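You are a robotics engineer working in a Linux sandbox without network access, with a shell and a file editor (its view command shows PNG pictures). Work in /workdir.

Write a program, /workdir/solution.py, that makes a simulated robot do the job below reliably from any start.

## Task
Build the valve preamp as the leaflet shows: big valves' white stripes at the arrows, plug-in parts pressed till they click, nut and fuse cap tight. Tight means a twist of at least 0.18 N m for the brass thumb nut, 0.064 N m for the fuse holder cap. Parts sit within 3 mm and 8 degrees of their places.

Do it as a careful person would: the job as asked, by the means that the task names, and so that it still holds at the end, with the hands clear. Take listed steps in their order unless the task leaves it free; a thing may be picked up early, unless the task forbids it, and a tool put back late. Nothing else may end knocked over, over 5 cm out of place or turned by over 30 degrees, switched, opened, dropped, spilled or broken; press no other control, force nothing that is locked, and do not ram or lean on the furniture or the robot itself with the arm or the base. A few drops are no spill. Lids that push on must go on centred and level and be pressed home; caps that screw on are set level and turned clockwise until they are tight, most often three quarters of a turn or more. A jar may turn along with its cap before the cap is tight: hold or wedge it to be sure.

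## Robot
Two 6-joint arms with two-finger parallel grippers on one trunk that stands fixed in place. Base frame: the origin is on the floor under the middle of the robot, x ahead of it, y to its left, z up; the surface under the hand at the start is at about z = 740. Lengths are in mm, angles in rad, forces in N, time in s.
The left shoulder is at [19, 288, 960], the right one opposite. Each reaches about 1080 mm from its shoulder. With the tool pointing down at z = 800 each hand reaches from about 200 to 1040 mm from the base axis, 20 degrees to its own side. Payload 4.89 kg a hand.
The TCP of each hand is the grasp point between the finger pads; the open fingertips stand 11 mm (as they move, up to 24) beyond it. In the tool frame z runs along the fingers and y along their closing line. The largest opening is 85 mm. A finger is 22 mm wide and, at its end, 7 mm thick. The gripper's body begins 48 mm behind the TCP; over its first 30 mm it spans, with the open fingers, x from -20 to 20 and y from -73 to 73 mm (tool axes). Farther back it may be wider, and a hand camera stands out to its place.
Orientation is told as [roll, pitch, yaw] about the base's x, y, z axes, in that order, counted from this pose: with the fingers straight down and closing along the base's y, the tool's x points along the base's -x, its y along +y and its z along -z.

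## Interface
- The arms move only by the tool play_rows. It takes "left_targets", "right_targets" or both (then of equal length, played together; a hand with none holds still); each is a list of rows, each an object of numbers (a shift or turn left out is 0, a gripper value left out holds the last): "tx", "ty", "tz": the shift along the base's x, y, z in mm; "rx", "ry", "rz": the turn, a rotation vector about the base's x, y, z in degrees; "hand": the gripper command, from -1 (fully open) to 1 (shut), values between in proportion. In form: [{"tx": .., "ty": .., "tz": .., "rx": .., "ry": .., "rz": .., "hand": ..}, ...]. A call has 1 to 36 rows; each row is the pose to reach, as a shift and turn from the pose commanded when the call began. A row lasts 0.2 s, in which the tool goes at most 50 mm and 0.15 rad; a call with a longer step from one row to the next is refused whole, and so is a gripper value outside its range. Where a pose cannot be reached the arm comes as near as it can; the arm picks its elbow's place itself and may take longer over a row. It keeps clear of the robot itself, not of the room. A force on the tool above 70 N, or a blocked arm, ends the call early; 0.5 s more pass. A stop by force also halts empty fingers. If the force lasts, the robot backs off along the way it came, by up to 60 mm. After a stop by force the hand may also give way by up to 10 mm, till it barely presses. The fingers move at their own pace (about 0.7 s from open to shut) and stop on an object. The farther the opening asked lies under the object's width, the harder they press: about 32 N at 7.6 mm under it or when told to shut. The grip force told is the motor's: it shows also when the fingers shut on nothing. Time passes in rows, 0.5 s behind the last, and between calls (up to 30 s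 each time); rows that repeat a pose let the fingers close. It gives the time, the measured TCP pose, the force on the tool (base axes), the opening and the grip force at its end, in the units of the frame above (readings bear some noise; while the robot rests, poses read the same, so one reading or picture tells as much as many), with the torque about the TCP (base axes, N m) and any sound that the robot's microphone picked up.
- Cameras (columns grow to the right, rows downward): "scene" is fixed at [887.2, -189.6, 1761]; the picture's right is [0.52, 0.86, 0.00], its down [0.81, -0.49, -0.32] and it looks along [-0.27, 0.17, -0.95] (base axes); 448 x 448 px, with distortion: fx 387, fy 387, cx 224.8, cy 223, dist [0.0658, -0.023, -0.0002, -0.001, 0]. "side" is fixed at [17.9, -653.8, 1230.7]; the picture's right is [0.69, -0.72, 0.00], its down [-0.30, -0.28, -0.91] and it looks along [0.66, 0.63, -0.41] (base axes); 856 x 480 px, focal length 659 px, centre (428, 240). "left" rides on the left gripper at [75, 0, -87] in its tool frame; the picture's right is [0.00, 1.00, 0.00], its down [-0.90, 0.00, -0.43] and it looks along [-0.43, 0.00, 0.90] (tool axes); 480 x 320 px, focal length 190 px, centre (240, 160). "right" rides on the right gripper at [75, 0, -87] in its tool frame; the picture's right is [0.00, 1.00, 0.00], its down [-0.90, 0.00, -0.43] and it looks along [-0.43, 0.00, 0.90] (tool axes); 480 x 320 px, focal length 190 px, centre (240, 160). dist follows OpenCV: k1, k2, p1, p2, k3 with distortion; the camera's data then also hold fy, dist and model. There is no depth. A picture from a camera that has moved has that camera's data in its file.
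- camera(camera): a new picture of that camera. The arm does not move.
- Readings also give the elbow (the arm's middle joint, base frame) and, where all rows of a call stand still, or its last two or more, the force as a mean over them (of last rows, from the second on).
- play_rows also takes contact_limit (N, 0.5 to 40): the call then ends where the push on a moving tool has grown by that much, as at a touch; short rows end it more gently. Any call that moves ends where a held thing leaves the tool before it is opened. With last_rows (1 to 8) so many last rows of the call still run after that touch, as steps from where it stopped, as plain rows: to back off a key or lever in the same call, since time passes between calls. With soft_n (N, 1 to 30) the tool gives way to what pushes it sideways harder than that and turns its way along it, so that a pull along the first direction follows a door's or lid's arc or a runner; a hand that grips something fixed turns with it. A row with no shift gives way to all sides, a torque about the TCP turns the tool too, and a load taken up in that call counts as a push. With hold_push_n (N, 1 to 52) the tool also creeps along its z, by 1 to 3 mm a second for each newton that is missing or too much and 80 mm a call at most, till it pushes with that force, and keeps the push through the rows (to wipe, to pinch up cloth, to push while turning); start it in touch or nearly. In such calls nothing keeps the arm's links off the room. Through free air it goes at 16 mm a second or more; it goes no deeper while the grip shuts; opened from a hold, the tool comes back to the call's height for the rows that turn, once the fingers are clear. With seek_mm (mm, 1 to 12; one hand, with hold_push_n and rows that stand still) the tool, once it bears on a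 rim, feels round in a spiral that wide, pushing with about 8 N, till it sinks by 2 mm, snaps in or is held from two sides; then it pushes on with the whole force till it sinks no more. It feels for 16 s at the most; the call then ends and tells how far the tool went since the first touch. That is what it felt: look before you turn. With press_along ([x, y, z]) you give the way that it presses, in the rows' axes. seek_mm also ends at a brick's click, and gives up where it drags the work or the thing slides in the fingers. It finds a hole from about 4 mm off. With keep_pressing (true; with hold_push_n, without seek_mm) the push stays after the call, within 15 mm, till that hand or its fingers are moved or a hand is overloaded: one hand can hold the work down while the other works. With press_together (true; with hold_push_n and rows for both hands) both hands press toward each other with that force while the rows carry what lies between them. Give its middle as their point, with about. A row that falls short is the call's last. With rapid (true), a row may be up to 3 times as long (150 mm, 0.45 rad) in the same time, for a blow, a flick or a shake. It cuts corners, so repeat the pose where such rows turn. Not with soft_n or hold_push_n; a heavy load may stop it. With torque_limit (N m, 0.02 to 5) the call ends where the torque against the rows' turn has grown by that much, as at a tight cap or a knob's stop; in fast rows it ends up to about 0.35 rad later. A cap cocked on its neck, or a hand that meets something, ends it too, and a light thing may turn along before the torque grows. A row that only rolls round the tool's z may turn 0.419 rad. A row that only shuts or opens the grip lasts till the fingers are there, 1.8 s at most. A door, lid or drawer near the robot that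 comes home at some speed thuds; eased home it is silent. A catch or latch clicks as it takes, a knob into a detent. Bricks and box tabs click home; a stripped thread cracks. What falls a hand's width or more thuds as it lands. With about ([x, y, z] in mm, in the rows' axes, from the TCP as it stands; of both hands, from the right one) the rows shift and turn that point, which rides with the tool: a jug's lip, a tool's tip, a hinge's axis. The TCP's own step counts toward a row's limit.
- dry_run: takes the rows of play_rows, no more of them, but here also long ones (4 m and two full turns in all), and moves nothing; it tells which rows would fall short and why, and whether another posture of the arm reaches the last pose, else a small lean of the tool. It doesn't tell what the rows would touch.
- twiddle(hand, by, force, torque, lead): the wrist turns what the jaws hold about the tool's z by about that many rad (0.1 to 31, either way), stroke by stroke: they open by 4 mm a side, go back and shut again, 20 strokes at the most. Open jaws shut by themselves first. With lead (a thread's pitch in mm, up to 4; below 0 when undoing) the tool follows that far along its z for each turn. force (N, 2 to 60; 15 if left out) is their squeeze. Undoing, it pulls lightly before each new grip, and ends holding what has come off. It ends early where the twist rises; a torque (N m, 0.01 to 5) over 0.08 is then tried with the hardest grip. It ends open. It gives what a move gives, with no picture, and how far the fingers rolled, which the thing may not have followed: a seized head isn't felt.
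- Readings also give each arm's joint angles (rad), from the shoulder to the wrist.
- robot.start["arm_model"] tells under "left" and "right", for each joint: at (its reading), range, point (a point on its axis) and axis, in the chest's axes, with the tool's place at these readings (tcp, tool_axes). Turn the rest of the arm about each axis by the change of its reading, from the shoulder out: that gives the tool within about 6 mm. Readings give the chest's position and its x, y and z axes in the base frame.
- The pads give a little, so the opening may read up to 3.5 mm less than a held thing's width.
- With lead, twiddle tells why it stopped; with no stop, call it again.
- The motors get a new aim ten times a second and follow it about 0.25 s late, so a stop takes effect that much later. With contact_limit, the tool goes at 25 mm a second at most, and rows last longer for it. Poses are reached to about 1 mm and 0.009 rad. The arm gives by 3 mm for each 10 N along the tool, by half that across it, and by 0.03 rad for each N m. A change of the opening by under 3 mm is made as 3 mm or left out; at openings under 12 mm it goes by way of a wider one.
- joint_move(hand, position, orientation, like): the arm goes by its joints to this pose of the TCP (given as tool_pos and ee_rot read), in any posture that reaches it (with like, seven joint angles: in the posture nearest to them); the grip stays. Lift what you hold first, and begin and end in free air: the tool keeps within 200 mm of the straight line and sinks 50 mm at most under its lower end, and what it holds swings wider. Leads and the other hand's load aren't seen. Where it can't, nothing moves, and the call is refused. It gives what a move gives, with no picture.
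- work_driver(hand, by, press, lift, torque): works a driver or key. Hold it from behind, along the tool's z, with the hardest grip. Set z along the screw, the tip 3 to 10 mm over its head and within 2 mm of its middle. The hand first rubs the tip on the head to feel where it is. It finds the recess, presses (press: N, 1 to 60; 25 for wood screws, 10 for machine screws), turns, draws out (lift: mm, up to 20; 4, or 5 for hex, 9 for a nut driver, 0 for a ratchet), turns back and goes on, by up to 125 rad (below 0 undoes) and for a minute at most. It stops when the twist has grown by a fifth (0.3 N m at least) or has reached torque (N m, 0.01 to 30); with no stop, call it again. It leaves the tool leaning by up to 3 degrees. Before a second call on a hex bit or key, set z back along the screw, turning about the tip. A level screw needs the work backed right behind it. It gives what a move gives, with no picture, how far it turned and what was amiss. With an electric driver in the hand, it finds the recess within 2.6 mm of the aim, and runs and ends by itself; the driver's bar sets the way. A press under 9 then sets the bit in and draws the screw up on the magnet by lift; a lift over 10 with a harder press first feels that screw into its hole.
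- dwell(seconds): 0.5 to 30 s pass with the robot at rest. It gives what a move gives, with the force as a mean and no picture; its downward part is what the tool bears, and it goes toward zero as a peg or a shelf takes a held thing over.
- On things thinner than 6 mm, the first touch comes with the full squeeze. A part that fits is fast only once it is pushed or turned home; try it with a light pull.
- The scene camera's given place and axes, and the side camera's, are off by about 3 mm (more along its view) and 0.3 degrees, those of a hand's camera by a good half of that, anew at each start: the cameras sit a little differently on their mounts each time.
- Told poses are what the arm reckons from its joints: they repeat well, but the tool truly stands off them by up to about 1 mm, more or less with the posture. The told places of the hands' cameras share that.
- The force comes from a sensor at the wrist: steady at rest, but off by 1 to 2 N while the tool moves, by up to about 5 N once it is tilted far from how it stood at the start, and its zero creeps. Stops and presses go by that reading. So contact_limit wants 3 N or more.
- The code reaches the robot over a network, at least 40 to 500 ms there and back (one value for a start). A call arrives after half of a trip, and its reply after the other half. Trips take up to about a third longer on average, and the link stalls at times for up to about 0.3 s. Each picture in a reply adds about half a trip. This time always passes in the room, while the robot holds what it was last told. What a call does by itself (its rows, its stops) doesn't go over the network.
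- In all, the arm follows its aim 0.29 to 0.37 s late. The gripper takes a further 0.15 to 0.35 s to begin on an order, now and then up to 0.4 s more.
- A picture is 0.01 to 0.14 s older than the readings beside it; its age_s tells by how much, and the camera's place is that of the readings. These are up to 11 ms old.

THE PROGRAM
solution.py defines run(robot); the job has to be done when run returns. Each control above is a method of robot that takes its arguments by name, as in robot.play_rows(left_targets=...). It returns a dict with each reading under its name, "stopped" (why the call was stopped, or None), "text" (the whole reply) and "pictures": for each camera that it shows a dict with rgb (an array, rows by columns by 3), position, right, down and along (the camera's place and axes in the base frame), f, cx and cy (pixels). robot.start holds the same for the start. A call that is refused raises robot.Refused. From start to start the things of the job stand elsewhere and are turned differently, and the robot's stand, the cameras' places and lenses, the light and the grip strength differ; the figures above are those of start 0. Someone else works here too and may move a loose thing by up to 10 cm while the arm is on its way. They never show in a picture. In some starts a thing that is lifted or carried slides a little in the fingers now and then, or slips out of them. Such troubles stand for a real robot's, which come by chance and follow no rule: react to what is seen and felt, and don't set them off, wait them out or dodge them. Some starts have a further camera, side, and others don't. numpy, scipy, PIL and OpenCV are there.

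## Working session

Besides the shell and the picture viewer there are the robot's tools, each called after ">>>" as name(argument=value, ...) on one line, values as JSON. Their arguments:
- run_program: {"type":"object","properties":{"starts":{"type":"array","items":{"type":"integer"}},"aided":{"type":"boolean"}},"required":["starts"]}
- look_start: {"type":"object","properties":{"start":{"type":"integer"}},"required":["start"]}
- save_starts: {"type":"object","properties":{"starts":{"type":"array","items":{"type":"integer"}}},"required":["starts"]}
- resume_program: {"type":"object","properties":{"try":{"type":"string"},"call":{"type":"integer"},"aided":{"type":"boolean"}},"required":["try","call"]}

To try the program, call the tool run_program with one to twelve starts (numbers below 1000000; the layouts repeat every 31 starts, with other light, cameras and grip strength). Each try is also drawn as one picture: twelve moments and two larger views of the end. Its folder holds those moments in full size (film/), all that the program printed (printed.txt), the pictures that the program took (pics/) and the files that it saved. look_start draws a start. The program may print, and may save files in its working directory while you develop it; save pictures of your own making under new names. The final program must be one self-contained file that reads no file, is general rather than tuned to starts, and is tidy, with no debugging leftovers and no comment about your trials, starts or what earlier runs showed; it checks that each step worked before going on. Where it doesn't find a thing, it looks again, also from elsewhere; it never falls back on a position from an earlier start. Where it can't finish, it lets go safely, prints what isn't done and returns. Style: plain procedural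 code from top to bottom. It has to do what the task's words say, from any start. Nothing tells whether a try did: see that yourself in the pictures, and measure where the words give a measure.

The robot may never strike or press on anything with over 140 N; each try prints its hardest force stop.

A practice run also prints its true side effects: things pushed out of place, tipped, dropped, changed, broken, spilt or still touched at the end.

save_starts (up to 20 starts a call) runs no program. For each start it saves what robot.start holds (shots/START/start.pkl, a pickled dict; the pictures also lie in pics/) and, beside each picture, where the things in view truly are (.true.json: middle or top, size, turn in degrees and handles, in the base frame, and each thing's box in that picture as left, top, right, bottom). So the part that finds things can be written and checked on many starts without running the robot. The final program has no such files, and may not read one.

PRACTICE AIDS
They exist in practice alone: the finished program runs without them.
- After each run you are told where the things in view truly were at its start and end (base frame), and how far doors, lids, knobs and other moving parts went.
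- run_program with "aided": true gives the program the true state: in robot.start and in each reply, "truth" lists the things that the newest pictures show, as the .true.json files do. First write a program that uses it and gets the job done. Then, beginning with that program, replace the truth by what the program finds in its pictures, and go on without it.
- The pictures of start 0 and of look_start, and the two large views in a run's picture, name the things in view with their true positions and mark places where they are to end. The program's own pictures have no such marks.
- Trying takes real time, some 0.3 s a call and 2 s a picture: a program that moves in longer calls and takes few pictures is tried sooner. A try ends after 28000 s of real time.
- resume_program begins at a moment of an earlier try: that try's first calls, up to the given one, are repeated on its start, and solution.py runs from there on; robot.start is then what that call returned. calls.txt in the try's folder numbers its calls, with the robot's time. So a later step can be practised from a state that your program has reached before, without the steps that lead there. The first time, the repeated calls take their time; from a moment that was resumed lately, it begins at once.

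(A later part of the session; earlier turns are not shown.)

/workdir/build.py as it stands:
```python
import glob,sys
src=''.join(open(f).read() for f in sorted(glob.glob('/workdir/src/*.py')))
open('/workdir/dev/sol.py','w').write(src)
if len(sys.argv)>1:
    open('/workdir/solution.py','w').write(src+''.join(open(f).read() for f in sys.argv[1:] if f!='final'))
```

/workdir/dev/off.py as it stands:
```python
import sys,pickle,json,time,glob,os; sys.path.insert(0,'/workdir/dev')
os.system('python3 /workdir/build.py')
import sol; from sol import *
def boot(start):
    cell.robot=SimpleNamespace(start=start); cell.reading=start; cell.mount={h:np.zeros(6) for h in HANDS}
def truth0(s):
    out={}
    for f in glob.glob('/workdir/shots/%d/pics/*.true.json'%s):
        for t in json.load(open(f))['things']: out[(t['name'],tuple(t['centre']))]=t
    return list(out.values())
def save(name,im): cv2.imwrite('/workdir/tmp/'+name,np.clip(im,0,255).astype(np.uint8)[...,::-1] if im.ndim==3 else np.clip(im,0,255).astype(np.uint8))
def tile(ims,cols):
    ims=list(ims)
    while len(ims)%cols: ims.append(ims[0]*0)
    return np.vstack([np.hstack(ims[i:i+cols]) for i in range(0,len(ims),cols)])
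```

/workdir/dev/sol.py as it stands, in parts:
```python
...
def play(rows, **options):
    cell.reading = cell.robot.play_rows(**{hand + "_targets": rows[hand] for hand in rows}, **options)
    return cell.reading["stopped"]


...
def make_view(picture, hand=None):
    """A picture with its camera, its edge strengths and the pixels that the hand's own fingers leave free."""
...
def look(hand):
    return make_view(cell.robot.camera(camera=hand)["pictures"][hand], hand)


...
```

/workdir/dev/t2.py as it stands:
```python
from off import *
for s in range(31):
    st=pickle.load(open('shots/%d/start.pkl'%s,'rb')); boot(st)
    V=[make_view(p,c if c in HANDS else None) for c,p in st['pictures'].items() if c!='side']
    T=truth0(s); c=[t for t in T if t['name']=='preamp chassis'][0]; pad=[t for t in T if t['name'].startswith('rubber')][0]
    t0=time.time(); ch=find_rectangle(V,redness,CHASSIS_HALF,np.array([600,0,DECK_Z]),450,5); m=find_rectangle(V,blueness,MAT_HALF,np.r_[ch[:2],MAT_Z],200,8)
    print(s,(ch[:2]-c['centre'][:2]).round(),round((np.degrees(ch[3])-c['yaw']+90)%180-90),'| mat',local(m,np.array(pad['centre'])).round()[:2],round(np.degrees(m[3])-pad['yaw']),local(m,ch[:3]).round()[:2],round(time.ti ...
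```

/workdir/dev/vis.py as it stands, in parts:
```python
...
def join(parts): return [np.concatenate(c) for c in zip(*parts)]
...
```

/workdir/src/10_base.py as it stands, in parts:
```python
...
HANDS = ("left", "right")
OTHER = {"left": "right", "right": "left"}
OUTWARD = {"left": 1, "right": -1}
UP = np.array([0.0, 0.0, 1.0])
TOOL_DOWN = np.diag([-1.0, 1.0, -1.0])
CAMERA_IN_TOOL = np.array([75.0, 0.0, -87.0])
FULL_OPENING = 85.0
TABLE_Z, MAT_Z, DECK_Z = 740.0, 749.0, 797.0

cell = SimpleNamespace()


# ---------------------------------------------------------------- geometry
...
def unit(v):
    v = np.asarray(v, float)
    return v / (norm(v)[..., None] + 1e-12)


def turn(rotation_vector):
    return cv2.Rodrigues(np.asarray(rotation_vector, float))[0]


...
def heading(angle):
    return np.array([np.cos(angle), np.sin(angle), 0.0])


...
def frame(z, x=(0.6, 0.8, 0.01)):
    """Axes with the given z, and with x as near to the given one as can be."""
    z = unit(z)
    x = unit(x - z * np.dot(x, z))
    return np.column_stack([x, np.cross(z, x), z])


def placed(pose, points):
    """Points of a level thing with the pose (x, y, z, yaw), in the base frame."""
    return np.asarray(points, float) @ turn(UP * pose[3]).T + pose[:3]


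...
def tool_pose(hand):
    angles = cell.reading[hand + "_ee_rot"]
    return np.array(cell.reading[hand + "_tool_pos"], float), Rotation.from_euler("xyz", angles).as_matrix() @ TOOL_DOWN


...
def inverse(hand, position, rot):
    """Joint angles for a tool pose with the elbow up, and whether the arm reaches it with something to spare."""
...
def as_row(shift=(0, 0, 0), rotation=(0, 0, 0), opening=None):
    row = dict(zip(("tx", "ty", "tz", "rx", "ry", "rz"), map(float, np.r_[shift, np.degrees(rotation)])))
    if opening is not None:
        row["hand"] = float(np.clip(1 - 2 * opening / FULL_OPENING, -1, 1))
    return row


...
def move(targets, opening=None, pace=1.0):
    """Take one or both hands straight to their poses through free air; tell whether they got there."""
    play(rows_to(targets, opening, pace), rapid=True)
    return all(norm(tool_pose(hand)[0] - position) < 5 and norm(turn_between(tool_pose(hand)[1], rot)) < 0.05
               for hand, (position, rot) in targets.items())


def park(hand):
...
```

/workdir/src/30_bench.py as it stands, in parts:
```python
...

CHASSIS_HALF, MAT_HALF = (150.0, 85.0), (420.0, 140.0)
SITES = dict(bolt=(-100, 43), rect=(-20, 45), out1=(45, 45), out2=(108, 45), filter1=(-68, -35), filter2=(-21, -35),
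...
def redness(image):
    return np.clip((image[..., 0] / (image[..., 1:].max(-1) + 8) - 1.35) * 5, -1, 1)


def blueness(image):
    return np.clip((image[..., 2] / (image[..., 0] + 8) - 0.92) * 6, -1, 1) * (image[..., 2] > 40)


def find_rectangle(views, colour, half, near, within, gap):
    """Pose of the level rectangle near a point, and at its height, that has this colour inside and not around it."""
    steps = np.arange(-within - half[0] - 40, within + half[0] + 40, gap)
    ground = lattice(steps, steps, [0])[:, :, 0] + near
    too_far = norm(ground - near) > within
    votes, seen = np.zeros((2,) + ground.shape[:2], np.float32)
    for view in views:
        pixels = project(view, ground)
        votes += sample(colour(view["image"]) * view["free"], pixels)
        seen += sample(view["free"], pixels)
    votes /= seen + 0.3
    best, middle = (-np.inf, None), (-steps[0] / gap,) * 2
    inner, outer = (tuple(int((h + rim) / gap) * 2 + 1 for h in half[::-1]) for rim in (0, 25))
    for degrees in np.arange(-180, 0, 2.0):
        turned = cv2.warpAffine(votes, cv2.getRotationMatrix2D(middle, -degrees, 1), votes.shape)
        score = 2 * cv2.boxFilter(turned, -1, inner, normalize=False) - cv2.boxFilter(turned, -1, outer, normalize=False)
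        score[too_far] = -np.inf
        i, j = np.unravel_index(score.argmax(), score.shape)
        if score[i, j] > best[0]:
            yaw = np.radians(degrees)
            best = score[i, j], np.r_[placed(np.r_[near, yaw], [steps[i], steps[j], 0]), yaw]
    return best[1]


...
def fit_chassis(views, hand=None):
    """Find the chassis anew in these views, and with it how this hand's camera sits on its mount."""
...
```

View /workdir/tmp/z.png

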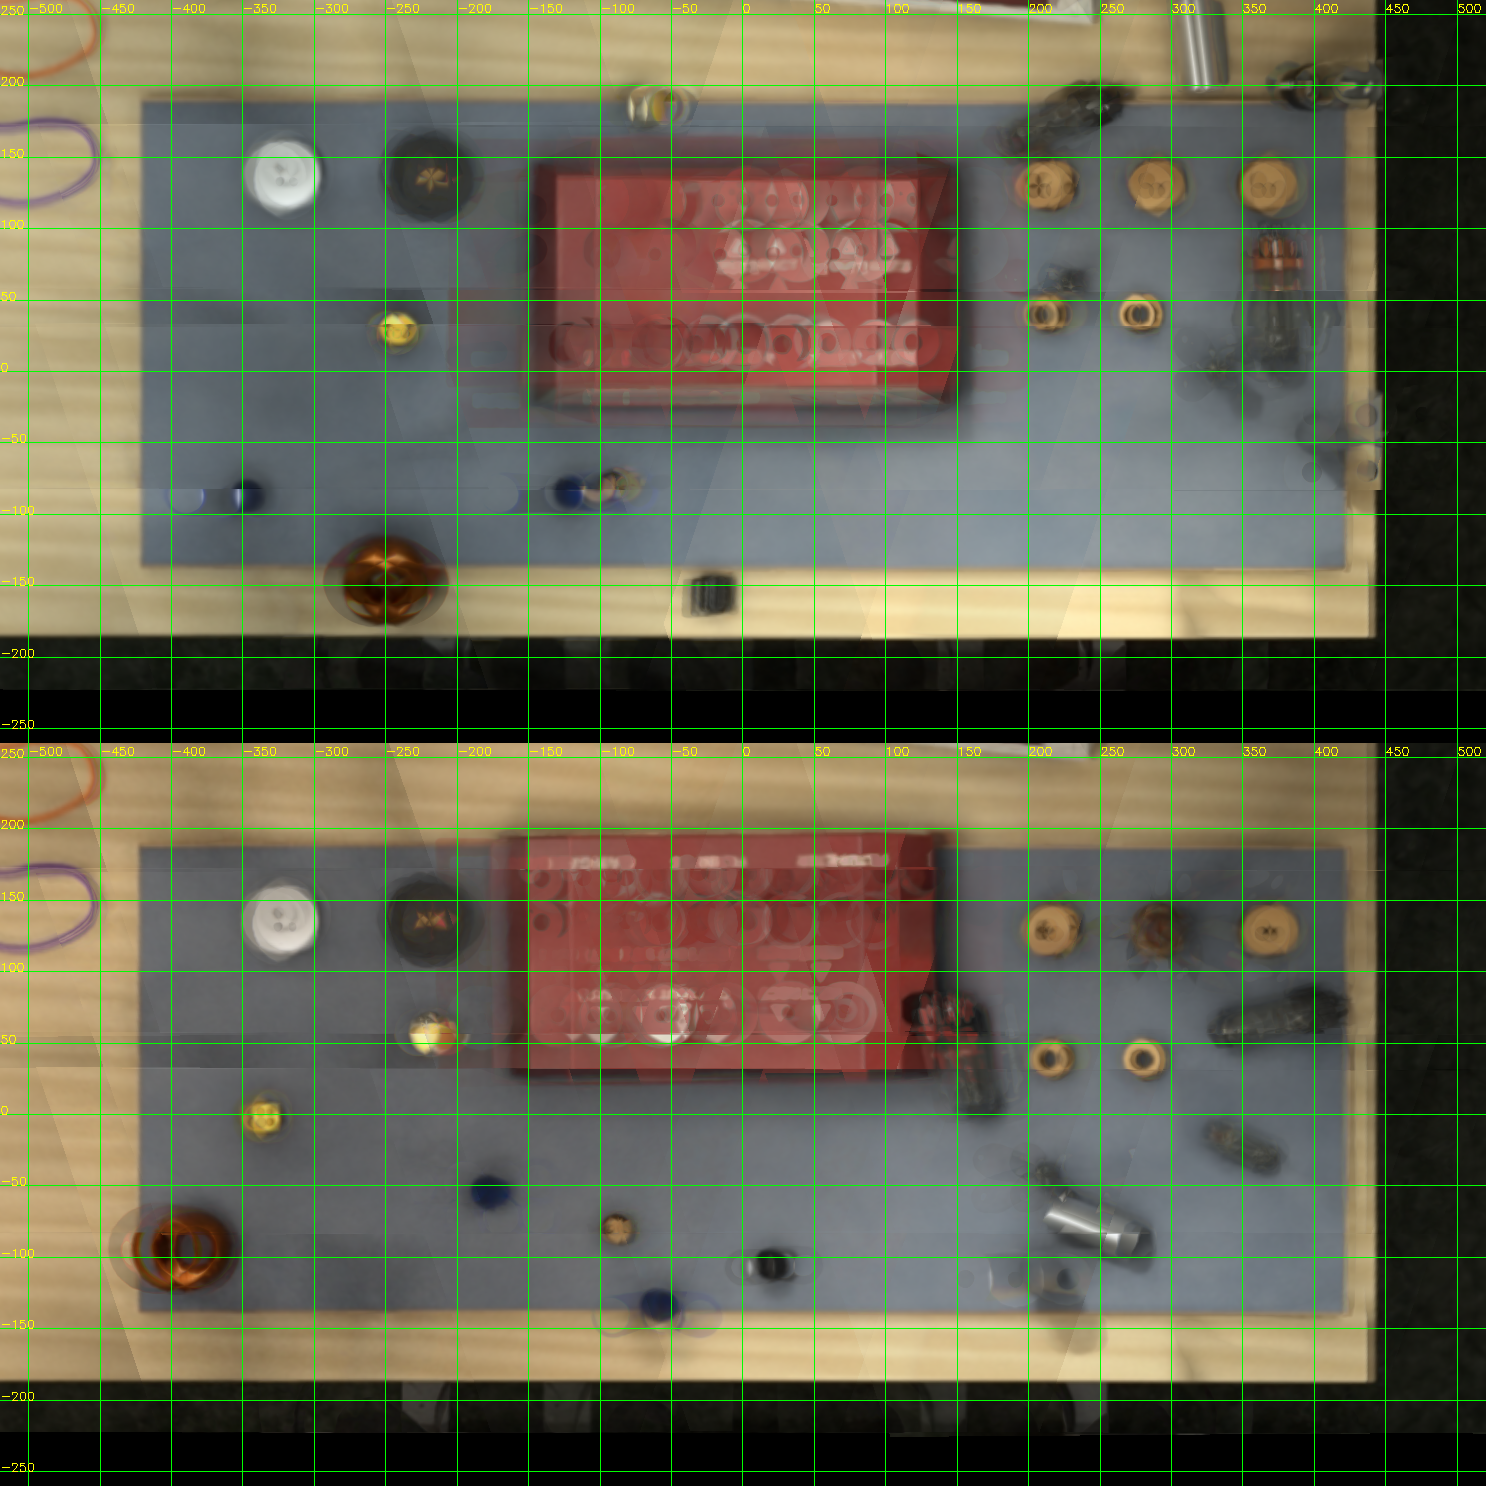

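View /workdir/tmp/z2.png

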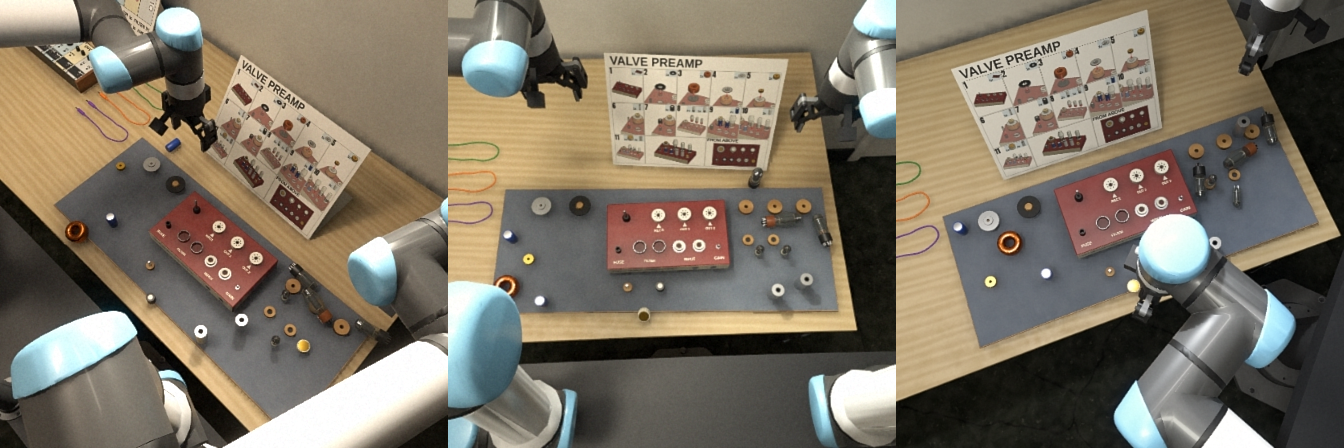

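```bash
cd /workdir; python3 - <<'E'
s=open('src/30_bench.py').read()
s=s.replace("(420.0, 140.0)","(421.0, 163.0)")
a=s.index("def blueness"); b=s.index("def find_rectangle")
s=s[:a]+'''def greyness(image):
    """Above zero on the blue-grey mat and on the chassis that stands on it, below zero on the wood around it."""
    blue = image[..., 2]
    return np.maximum(np.clip((blue / (image[..., 0] + 8) - 0.78) * 10, -1, 1) * (blue > 40) * (blue < 190), redness(image))


'''+s[b:]
s=s.replace("np.clip((blue / (image[..., 0] + 8) - 0.78) * 10, -1, 1) * (blue > 40) * (blue < 190), redness(image))","np.where((blue > 40) & (blue < 190), np.clip((blue / (image[..., 0] + 8) - 0.78) * 10, -1, 1), -0.5),\n                      redness(image))")
open('src/30_bench.py','w').write(s)
E
sed -i 's/blueness/greyness/' dev/t2.py; python3 dev/t2.py | cut -d'|' -f2 | paste - - 
```

```text
 mat [-221.  108.] -1 [ 5. 37.] 0.19	 mat [-220.  112.] 0 [ 5. 37.] 0.19
 mat [-216.  108.] 1 [ 5. 29.] 0.13	 mat [-217.  112.] 0 [13. 37.] 0.13
 mat [-225.  116.] 1 [-3. 37.] 0.13	 mat [-218.  108.] 1 [-3. 37.] 0.13
 mat [-224.  115.] 0 [-3. 37.] 0.13	 mat [-219.  113.] 1 [ 5. 37.] 0.13
 mat [-219.  116.] 1 [-3. 37.] 0.13	 mat [-223.  112.] 0 [-3. 37.] 0.13
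 mat [-223.  111.] 0 [21. 85.] 0.13	 mat [-225.   97.] 0 [-3. 29.] 0.13
 mat [-223.  103.] -1 [-3. 29.] 0.13	 mat [-220.  113.] 0 [-19.  61.] 0.13
 mat [-223.  114.] 1 [-3. 37.] 0.14	 mat [-225.  112.] 0 [ 5. 37.] 0.16
 mat [-221.   96.] -1 [ 5. 29.] 0.19	 mat [-216.  112.] 0 [-11.  61.] 0.2
 mat [-210.  107.] 0 [13. 29.] 0.19	 mat [-224.  110.] 0 [-19.  85.] 0.13
 mat [-218.  103.] 0 [21. 37.] 0.13	 mat [-221.  116.] 0 [21. 69.] 0.14
 mat [-220.  110.] 0 [13. 21.] 0.13	 mat [-217.  110.] -1 [ 5. 37.] 0.13
 mat [-212.  108.] 0 [ 5. 37.] 0.13	 mat [-218.  119.] 1 [ 5. 37.] 0.13
 mat [-215.  112.] 0 [ 5. 37.] 0.13	 mat [-221.  114.] 0 [-3. 37.] 0.13
 mat [-220.  112.] 0 [ 5. 37.] 0.14	 mat [-220.  112.] 0 [ 5. 37.] 0.13
 mat [-221.  109.] -1 [ 5. 37.] 0.14	
```

```bash
cd /workdir; cat >> src/30_bench.py <<'E'


def looking_pose(hand, below, side, height):
    """A reachable upright pose with the camera on this side of the tool and as nearly over a point as can be."""
    rot = frame(-UP, side)
    position = np.r_[below[:2], height] - CAMERA_IN_TOOL[0] * rot[:, 0]
    easy = np.array([500, 150 * OUTWARD[hand], height])
    for _ in range(12):
        for swing in (0, 0.2):
            if inverse(hand, position, turn(UP * swing) @ rot)[1]:
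                return position, turn(UP * swing) @ rot
        position = position + 25 * unit(easy - position)
    return easy, TOOL_DOWN


def calibrate(hand):
    """Look at the chassis with the wrist turned three ways, to find both it and the camera's mount."""
    park(OTHER[hand])
    for height in (915, 960, 1020):
        views = []
        for swing in (1.5, 0, -1.5):
            side = -heading(cell.mat[3] + np.pi / 2 + swing)
            move({hand: looking_pose(hand, cell.chassis[:3] + 75 * side, side, height)}, FULL_OPENING)
            views.append(look(hand))
        if fit_chassis(views, hand):
            return views
    raise Trouble("the chassis was not found")


def survey_views(height):
    """Pictures from rows of places over the mat and around it; each hand takes its own half."""
    views, along = [], heading(cell.mat[3])
    for row, v in enumerate((-130, 10, 150)):
        for u in np.linspace(0, 450, 6)[::1 if row % 2 else -1]:
            side = along if row % 2 else -along
            spots = {"left": u - 490, "right": u + 30}
            move({hand: looking_pose(hand, placed(cell.mat, [spots[hand], v, 0]), side, height) for hand in HANDS}, FULL_OPENING)
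            views += [look(hand) for hand in HANDS]
    return views


def find_bench():
    """Find the chassis and the mat, and calibrate both hand cameras."""
    views = [make_view(picture, name if name in HANDS else None)
             for name, picture in cell.robot.start["pictures"].items() if name != "side"]
    cell.chassis = find_rectangle(views, redness, CHASSIS_HALF, np.array([600, 0, DECK_Z]), 450, 5)
    cell.mat = find_rectangle(views, greyness, MAT_HALF, np.r_[cell.chassis[:2], MAT_Z], 200, 8)
    for hand in HANDS:
        views += calibrate(hand)
    cell.mat = find_rectangle(views, greyness, MAT_HALF, np.r_[cell.chassis[:2], MAT_Z], 200, 5)
    park("right")
E
python3 - <<'E'
s=open('/workdir/src/10_base.py').read()
s=s.replace("cell = SimpleNamespace()\n","cell = SimpleNamespace()\nTrouble = RuntimeError\n")
open('/workdir/src/10_base.py','w').write(s)
E
cat > dev/hook.py <<'E'


import pickle as _pk, os as _os, time as _time, traceback as _tb
def log(*a):
    with open('log.txt','a') as f: print(*a,file=f)
class Spy:
    def __init__(s,robot): s.r=robot; s.start=robot.start; s.Refused=robot.Refused; s.n=0; s.truth={}; s.t0=_time.time(); s.pics=0; s.save=True
    def __getattr__(s,name):
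        def call(**kw):
            import sys
            who=[f.name for f in _tb.extract_stack()[:-1] if f.name not in('play','<module>','<lambda>','<listcomp>','<dictcomp>')][-3:]
            r=getattr(s.r,name)(**kw); s.n+=1
            if r.get('truth') is not None: s.last_truth=r['truth']
            if name=='camera':
                if s.save: _pk.dump(dict(pictures=r['pictures'],truth=r.get('truth'),read={k:v for k,v in cell.reading.items() if k not in('pictures','truth')},mount=dict(cell.mount),who=who),open('v%04d.pkl'%s.n,'wb'))
                log(s.n,'camera',kw['camera'],'/'.join(who)); return r
            extra=[l for l in r['text'].split('\n') if not l.startswith(('left_','right_','t:','chest','left joints','right joints','taken','stops so','stopped in'))]
            opts={k:v for k,v in kw.items() if not k.endswith('_targets') and k!='rapid'}
            log(s.n,name if name!='play_rows' else '','/'.join(who),opts or '','t',r.get('t'),'real',round(_time.time()-s.t0),('STOP '+r['stopped'].split(';')[0]) if r.get('stopped') else '',extra or '')
            if 't' in r:
                for h in HANDS:
                    if h+'_targets' in kw or kw.get('hand')==h: log('     ',h[0],r[h+'_tool_pos'],r[h+'_ee_rot'],'F',r[h+'_wrist_force'],'T',r[h+'_torque'],'w',r[h+'_gripper_width'],r[h+'_gripper_force'])
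            return r
        return call
E
cat > dev/x7.py <<'E'
def run(robot):
    cell.robot=Spy(robot); cell.reading=robot.start; cell.mount={h:np.zeros(6) for h in HANDS}
    _pk.dump(robot.start,open('start.pkl','wb'))
    find_bench(); log('bench',cell.chassis.round(3),cell.mat.round(3),cell.mount)
    survey_views(915)
    _pk.dump(dict(chassis=cell.chassis,mat=cell.mat,mount=cell.mount),open('bench.pkl','wb'))
    r=robot.dry_run(left_targets=[as_row((0,0,10)),as_row(np.array([290,316,777])-tool_pose('left')[0])]); log({k:v for k,v in r.items()})
    r=robot.dry_run(left_targets=[as_row((0,0,10))]); log({k:v for k,v in r.items()})
E
python3 build.py dev/hook.py dev/x7.py; df -h /workdir | tail -1
```

```text
/dev/vda        252G  1.8G   80G   3% /
```

>>> run_program(starts=[62,63,64,65], aided=true)

```text
start 62: the program ran to its end; ended at 91 s after 73 calls; force stops 0; side effects: none; picture: runs/010_start62/film.png
truly, at the start (base frame, mm): preamp chassis middle [664.0, -10.0, 800.0], turned -89.0 degrees; rubber transformer pad middle [736.0, 211.0, 763.0], turned -89.0 degrees; ring transformer middle [533.0, 215.0, 764.0], turned 138.0 degrees; steel clamp disc middle [734.0, 311.0, 764.0], turned -89.0 degrees; cartridge fuse middle [523.0, 78.0, 765.0], turned -89.0 degrees; brass thumb nut middle [626.0, 276.0, 755.0], turned -175.0 degrees; rectifier valve middle [758.0, -327.0, 768.0], turned 98.0 degrees; output valve middle [665.0, -201.0, 764.0], turned 70.0 degrees; output valve middle [671.0, -373.0, 764.0], turned -178.0 degrees; small input valve middle [596.0, -230.0, 759.0], turned 140.0 degrees; valve shield middle [483.0, -103.0, 780.0], turned -92.0 degrees; small input valve middle [615.0, -264.0,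 777.0], turned -12.0 degrees; valve shield middle [494.0, -335.0, 780.0], turned 23.0 degrees; filter capacitor middle [463.0, 254.0, 771.0], turned 168.0 degrees; filter capacitor middle [526.0, 364.0, 771.0], turned 98.0 degrees; fuse holder cap middle [545.0, -31.0, 761.0], turned -64.0 degrees
truly, at the end (base frame, mm): preamp chassis middle [664.0, -10.0, 800.0], turned -89.0 degrees; rubber transformer pad middle [736.0, 211.0, 763.0], turned -89.0 degrees; ring transformer middle [533.0, 215.0, 764.0], turned 138.0 degrees; steel clamp disc middle [734.0, 311.0, 764.0], turned -89.0 degrees; cartridge fuse middle [523.0, 78.0, 765.0], turned -89.0 degrees; brass thumb nut middle [626.0, 276.0, 755.0], turned -175.0 degrees; rectifier valve middle [758.0, -327.0, 768.0], turned 98.0 degrees; output valve middle [665.0, -201.0, 764.0], turned 70.0 degrees; output valve middle [671.0, -373.0, 764.0], turned -178.0 degrees; small input valve middle [596.0, -230.0, 759.0], turned 140.0 degrees; valve shield middle [483.0, -103.0, 780.0], turned -92.0 degrees; small input valve middle [615.0, -264.0, 777.0], turned -12.0 degrees; valve shield middle [494.0, -335.0, 780.0], turned 23.0 degrees; filter capacitor middle [463.0, 254.0, 771.0], turned 168.0 degrees; filter capacitor middle [526.0, 364.0, 771.0], turned 98.0 degrees; fuse holder cap middle [545.0, -31.0, 761.0], turned -64.0 degrees

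start 63: the program ran to its end; ended at 85 s after 73 calls; force stops 0; side effects: none; picture: runs/010_start63/film.png
truly, at the start (base frame, mm): preamp chassis middle [465.0, -60.0, 800.0], turned -90.0 degrees; rubber transformer pad middle [540.0, 160.0, 763.0], turned -90.0 degrees; ring transformer middle [256.0, 241.0, 762.0], turned -60.0 degrees; steel clamp disc middle [540.0, 260.0, 764.0], turned -90.0 degrees; cartridge fuse middle [325.0, 30.0, 765.0], turned -90.0 degrees; brass thumb nut middle [475.0, 322.0, 755.0], turned 98.0 degrees; rectifier valve middle [529.0, -352.0, 779.0], turned -150.0 degrees; output valve middle [570.0, -278.0, 764.0], turned -5.0 degrees; output valve middle [577.0, -485.0, 763.0], turned -168.0 degrees; small input valve middle [496.0, -279.0, 777.0], turned -167.0 degrees; valve shield middle [370.0, -247.0, 780.0], turned 135.0 degrees; small input valve middle [394.0, -333.0, 777.0], turned -40.0 degrees; valve shield middle [286.0, -197.0, 780.0], turned -127.0 degrees; filter capacitor middle [635.0, 271.0, 752.0], turned 88.0 degrees; filter capacitor middle [340.0, 196.0, 771.0], turned -105.0 degrees; fuse holder cap middle [266.0, -39.0, 761.0], turned 21.0 degrees
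truly, at the end (base frame, mm): preamp chassis middle [465.0, -60.0, 800.0], turned -90.0 degrees; rubber transformer pad middle [540.0, 160.0, 763.0], turned -90.0 degrees; ring transformer middle [256.0, 241.0, 762.0], turned -60.0 degrees; steel clamp disc middle [540.0, 260.0, 764.0], turned -90.0 degrees; cartridge fuse middle [325.0, 30.0, 765.0], turned -90.0 degrees; brass thumb nut middle [475.0, 322.0, 755.0], turned 98.0 degrees; rectifier valve middle [529.0, -352.0, 779.0], turned -150.0 degrees; output valve middle [570.0, -278.0, 764.0], turned -5.0 degrees; output valve middle [577.0, -485.0, 763.0], turned -168.0 degrees; small input valve middle [496.0, -279.0, 777.0], turned -167.0 degrees; valve shield middle [370.0, -247.0, 780.0], turned 135.0 degrees; small input valve middle [394.0, -333.0, 777.0], turned -40.0 degrees; valve shield middle [286.0, -197.0, 780.0], turned -127.0 degrees; filter capacitor middle [635.0, 271.0, 752.0], turned 88.0 degrees; filter capacitor middle [340.0, 196.0, 771.0], turned -105.0 degrees; fuse holder cap middle [266.0, -39.0, 761.0], turned 21.0 degrees

start 64: the program ran to its end; ended at 74 s after 73 calls; force stops 0; side effects: none; picture: runs/010_start64/film.png
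truly, at the start (base frame, mm): preamp chassis middle [681.0, -40.0, 800.0], turned -135.0 degrees; rubber transformer pad middle [889.0, 63.0, 763.0], turned -135.0 degrees; ring transformer middle [887.0, 162.0, 764.0], turned 48.0 degrees; steel clamp disc middle [960.0, 134.0, 764.0], turned -135.0 degrees; cartridge fuse middle [645.0, 123.0, 765.0], turned -135.0 degrees; brass thumb nut middle [886.0, 260.0, 755.0], turned -167.0 degrees; rectifier valve middle [476.0, -272.0, 768.0], turned 149.0 degrees; output valve middle [541.0, -172.0, 764.0], turned -154.0 degrees; output valve middle [437.0, -371.0, 764.0], turned -146.0 degrees; small input valve middle [515.0, -178.0, 779.0], turned -135.0 degrees; valve shield middle [504.0, -336.0, 780.0], turned 140.0 degrees; small input valve middle [444.0, -173.0, 759.0], turned 21.0 degrees; valve shield middle [453.0, -31.0, 780.0], turned -177.0 degrees; filter capacitor middle [1006.0, 180.0, 771.0], turned 141.0 degrees; filter capacitor middle [772.0, 191.0, 771.0], turned 120.0 degrees; fuse holder cap middle [552.0, 66.0, 761.0], turned -126.0 degrees
truly, at the end (base frame, mm): preamp chassis middle [681.0, -40.0, 800.0], turned -135.0 degrees; rubber transformer pad middle [889.0, 63.0, 763.0], turned -135.0 degrees; ring transformer middle [887.0, 162.0, 764.0], turned 48.0 degrees; steel clamp disc middle [960.0, 134.0, 764.0], turned -135.0 degrees; cartridge fuse middle [645.0, 123.0, 765.0], turned -135.0 degrees; brass thumb nut middle [886.0, 260.0, 755.0], turned -167.0 degrees; rectifier valve middle [476.0, -272.0, 768.0], turned 149.0 degrees; output valve middle [541.0, -172.0, 764.0], turned -154.0 degrees; output valve middle [437.0, -371.0, 764.0], turned -146.0 degrees; small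 input valve middle [515.0, -178.0, 779.0], turned -135.0 degrees; valve shield middle [504.0, -336.0, 780.0], turned 140.0 degrees; small input valve middle [444.0, -173.0, 759.0], turned 21.0 degrees; valve shield middle [453.0, -31.0, 780.0], turned -177.0 degrees; filter capacitor middle [1006.0, 180.0, 771.0], turned 141.0 degrees; filter capacitor middle [772.0, 191.0, 771.0], turned 120.0 degrees; fuse holder cap middle [552.0, 66.0, 761.0], turned -126.0 degrees

start 65: the program ran to its end; ended at 72 s after 73 calls; force stops 0; side effects: none; picture: runs/010_start65/film.png
truly, at the start (base frame, mm): preamp chassis middle [515.0, 40.0, 800.0], turned -90.0 degrees; rubber transformer pad middle [590.0, 260.0, 763.0], turned -90.0 degrees; ring transformer middle [310.0, 290.0, 763.0], turned -44.0 degrees; steel clamp disc middle [590.0, 360.0, 764.0], turned -90.0 degrees; cartridge fuse middle [375.0, 130.0, 765.0], turned -90.0 degrees; brass thumb nut middle [481.0, 283.0, 755.0], turned -75.0 degrees; rectifier valve middle [505.0, -329.0, 768.0], turned 86.0 degrees; output valve middle [630.0, -186.0, 764.0], turned -153.0 degrees; output valve middle [653.0, -351.0, 785.0], turned 174.0 degrees; small input valve middle [518.0, -189.0, 777.0], turned 79.0 degrees; valve shield middle [683.0, -279.0, 755.0], turned 97.0 degrees; small input valve middle [456.0, -291.0, 777.0], turned -33.0 degrees; valve shield middle [411.0, -362.0, 780.0], turned -13.0 degrees; filter capacitor middle [366.0, 388.0, 771.0], turned -67.0 degrees; filter capacitor middle [369.0, 162.0, 771.0], turned -6.0 degrees; fuse holder cap middle [299.0, 60.0, 751.0], turned -95.0 degrees
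truly, at the end (base frame, mm): preamp chassis middle [515.0, 40.0, 800.0], turned -90.0 degrees; rubber transformer pad middle [590.0, 260.0, 763.0], turned -90.0 degrees; ring transformer middle [310.0, 290.0, 763.0], turned -44.0 degrees; steel clamp disc middle [590.0, 360.0, 764.0], turned -90.0 degrees; cartridge fuse middle [375.0, 130.0, 765.0], turned -90.0 degrees; brass thumb nut middle [481.0, 283.0, 755.0], turned -75.0 degrees; rectifier valve middle [505.0, -329.0, 768.0], turned 86.0 degrees; output valve middle [630.0, -186.0, 764.0], turned -153.0 degrees; output valve middle [653.0, -351.0, 785.0], turned 174.0 degrees; small input valve middle [518.0, -189.0, 777.0], turned 79.0 degrees; valve shield middle [683.0, -279.0, 755.0], turned 97.0 degrees; small input valve middle [456.0, -291.0, 777.0], turned -33.0 degrees; valve shield middle [411.0, -362.0, 780.0], turned -13.0 degrees; filter capacitor middle [366.0, 388.0, 771.0], turned -67.0 degrees; filter capacitor middle [369.0, 162.0, 771.0], turned -6.0 degrees; fuse holder cap middle [299.0, 60.0, 751.0], turned -95.0 degrees
```

```bash
cd /workdir
tail -3 runs/010_start62/log.txt | cut -c1-900; for s in 62 63 64 65; do grep -E "bench|reach|STOP|heard" runs/010_start$s/log.txt | grep -v find_bench/ | grep -v "^{" | cut -c1-330; done; sed -n 1,14p runs/010_start62/log.txt | cut -c1-200; tail -8 runs/010_start62/log.txt | head -3 | cut -c1-200
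```

```text
71 camera right run/survey_views/look
{'stopped': None, 'text': "left hand would fall short: row 2 (row 2: the arm would meet the robot's body; short by 23.0 mm and 0.0 rad; no clear posture reaches the last pose from here; it does with the tool turned by [0.0, 0.262, 0.0] rad about the base axes)", 'left hand would fall short': "row 2 (row 2: the arm would meet the robot's body; short by 23.0 mm and 0.0 rad; no clear posture reaches the last pose from here; it does with the tool turned by [0.0, 0.262, 0.0] rad about the base axes)", 'truth': [{'name': 'preamp chassis', 'centre': [664.0, -10.0, 800.0], 'size': [300.0, 170.0, 102.0], 'yaw': -89.0, 'tilt': 0, 'foot_top_z': [749.0, 851.0]}, {'name': 'rubber transformer pad', 'centre': [736.0, 211.0, 763.0], 'size': [56.0, 53.0, 4.0], 'yaw': -89.0, 'tilt': 0, 'foot_top_z': [761.0, 765.0]}, {'name': 'ring transformer', 'centre': [533.0, 215.0, 764.0], 'size': [58.0, 58.0, 30.0], 
{'stopped': None, 'text': 'every row is in reach', 'every row is in reach': '', 'truth': [{'name': 'preamp chassis', 'centre': [664.0, -10.0, 800.0], 'size': [300.0, 170.0, 102.0], 'yaw': -89.0, 'tilt': 0, 'foot_top_z': [749.0, 851.0]}, {'name': 'rubber transformer pad', 'centre': [736.0, 211.0, 763.0], 'size': [56.0, 53.0, 4.0], 'yaw': -89.0, 'tilt': 0, 'foot_top_z': [761.0, 765.0]}, {'name': 'ring transformer', 'centre': [533.0, 215.0, 764.0], 'size': [58.0, 58.0, 30.0], 'yaw': 138.0, 'tilt': 0, 'foot_top_z': [749.0, 779.0]}, {'name': 'steel clamp disc', 'centre': [734.0, 311.0, 764.0], 'size': [50.0, 48.0, 6.0], 'yaw': -89.0, 'tilt': 0, 'foot_top_z': [761.0, 767.0]}, {'name': 'cartridge fuse', 'centre': [523.0, 78.0, 765.0], 'size': [6.0, 6.0, 32.0], 'yaw': -89.0, 'tilt': 0, 'foot_top_z': [749.0, 781.0]}, {'name': 'brass thumb nut', 'centre':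 [626.0, 276.0, 755.0], 'size': [26.0, 26.0
bench [663.257  -9.691 797.369  -1.554] [627.257  -8.691 749.     -1.571] {'left': array([ 5.92253988e-01, -8.87400072e-01,  2.22403518e+00, -3.27016960e-04,
bench [464.574 -60.6   797.342  -1.572] [428.574 -64.6   749.     -1.571] {'left': array([ 4.65248452e-01, -9.72986749e-01, -3.16050847e+00, -5.10597961e-04,
bench [682.246 -40.195 797.157  -2.355] [660.517 -10.871 749.     -2.339] {'left': array([ 2.31945585e-01, -1.10358749e+00,  1.39644616e+00, -3.00054637e-03,
bench [515.758  40.078 796.799  -1.57 ] [479.758  41.078 749.     -1.571] {'left': array([-8.51462548e-01, -5.28037910e-01, -1.09450495e+00,  8.08791238e-04,
1  calibrate/park/move  t 2.8 real 3  
      r [429.8, -520.0, 1060.1] [0.0, 0.0, 0.0] F [0.0, 0.0, 0.4] T [-0.01, 0.01, 0.01] w 85.3 0.0
2  find_bench/calibrate/move  t 5.0 real 5  
      l [659.9, -9.9, 915.0] [-0.002, -0.002, 1.505] F [-0.3, 0.3, 0.2] T [-0.05, -0.02, 0.01] w 85.3 0.0
3 camera left find_bench/calibrate/look
4  find_bench/calibrate/move  t 8.0 real 9  
      l [659.9, -9.9, 915.2] [-0.002, 0.0, -0.005] F [-0.1, 0.3, 0.1] T [-0.04, -0.01, 0.0] w 85.3 0.0
5 camera left find_bench/calibrate/look
6  find_bench/calibrate/move  t 10.9 real 12  
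      l [659.7, -9.9, 915.3] [0.007, -0.002, -1.498] F [-0.1, 0.1, 0.0] T [-0.03, 0.0, 0.0] w 85.3 0.0
7 camera left find_bench/calibrate/look
8  calibrate/park/move  t 13.5 real 16  
      l [660.1, -10.0, 999.6] [0.005, 0.004, -1.496] F [0.3, 0.3, -0.4] T [-0.05, 0.05, -0.01] w 85.3 0.0
9  calibrate/park/move  t 16.8 real 18  
68 camera right run/survey_views/look
69  run/survey_views/move  t 88.8 real 109  
      l [776.6, 406.4, 915.1] [0.005, 0.004, -1.574] F [0.1, -0.5, 0.1] T [0.07, 0.01, 0.0] w 85.3 0.0
```

```bash
cd /workdir; cat > dev/x7.py <<'E'
def run(robot):
    cell.robot=Spy(robot); cell.reading=robot.start; cell.mount={h:np.zeros(6) for h in HANDS}
    _pk.dump(robot.start,open('start.pkl','wb'))
    find_bench(); log('bench',cell.chassis.round(3),cell.mat.round(3),cell.mount)
    survey_views(915)
    _pk.dump(dict(chassis=cell.chassis,mat=cell.mat,mount=cell.mount),open('bench.pkl','wb'))
    if int(_os.getcwd().split('start')[-1])%31==23:
        def T(): log('TRUTH',[(t['centre'],t['yaw'],t['tilt']) for t in cell.reading['truth'] if t['name']=='output valve'])
        park('right')
        for name,z,w in (('rubber transformer pad',781,56),('ring transformer',777,57),('brass thumb nut',775,26)):
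            p=[t for t in robot.start['truth'] if t['name']==name][0]['centre']
            move({'left':(np.r_[p[:2],900],TOOL_DOWN)},w+14); move({'left':(np.r_[p[:2],z],TOOL_DOWN)},pace=.5); T()
            play({'left':[as_row(opening=w-8)]}); T(); play({'left':[as_row((0,0,5))]*10}); T(); play({'left':[as_row((0,0,-5))]}); play({'left':[as_row(opening=w+14)]}); play({'left':[as_row((0,0,45)),as_row((0,0,90))]}); T()
        move({'right':([583,-195,950],TOOL_DOWN)},50); move({'right':([583,-195,852],TOOL_DOWN)},pace=.5); T(); play({'right':[as_row(opening=20)]}); T(); play({'right':[as_row()]*10}); T()
E
python3 build.py dev/hook.py dev/x7.py
```

```text
(no output)
```

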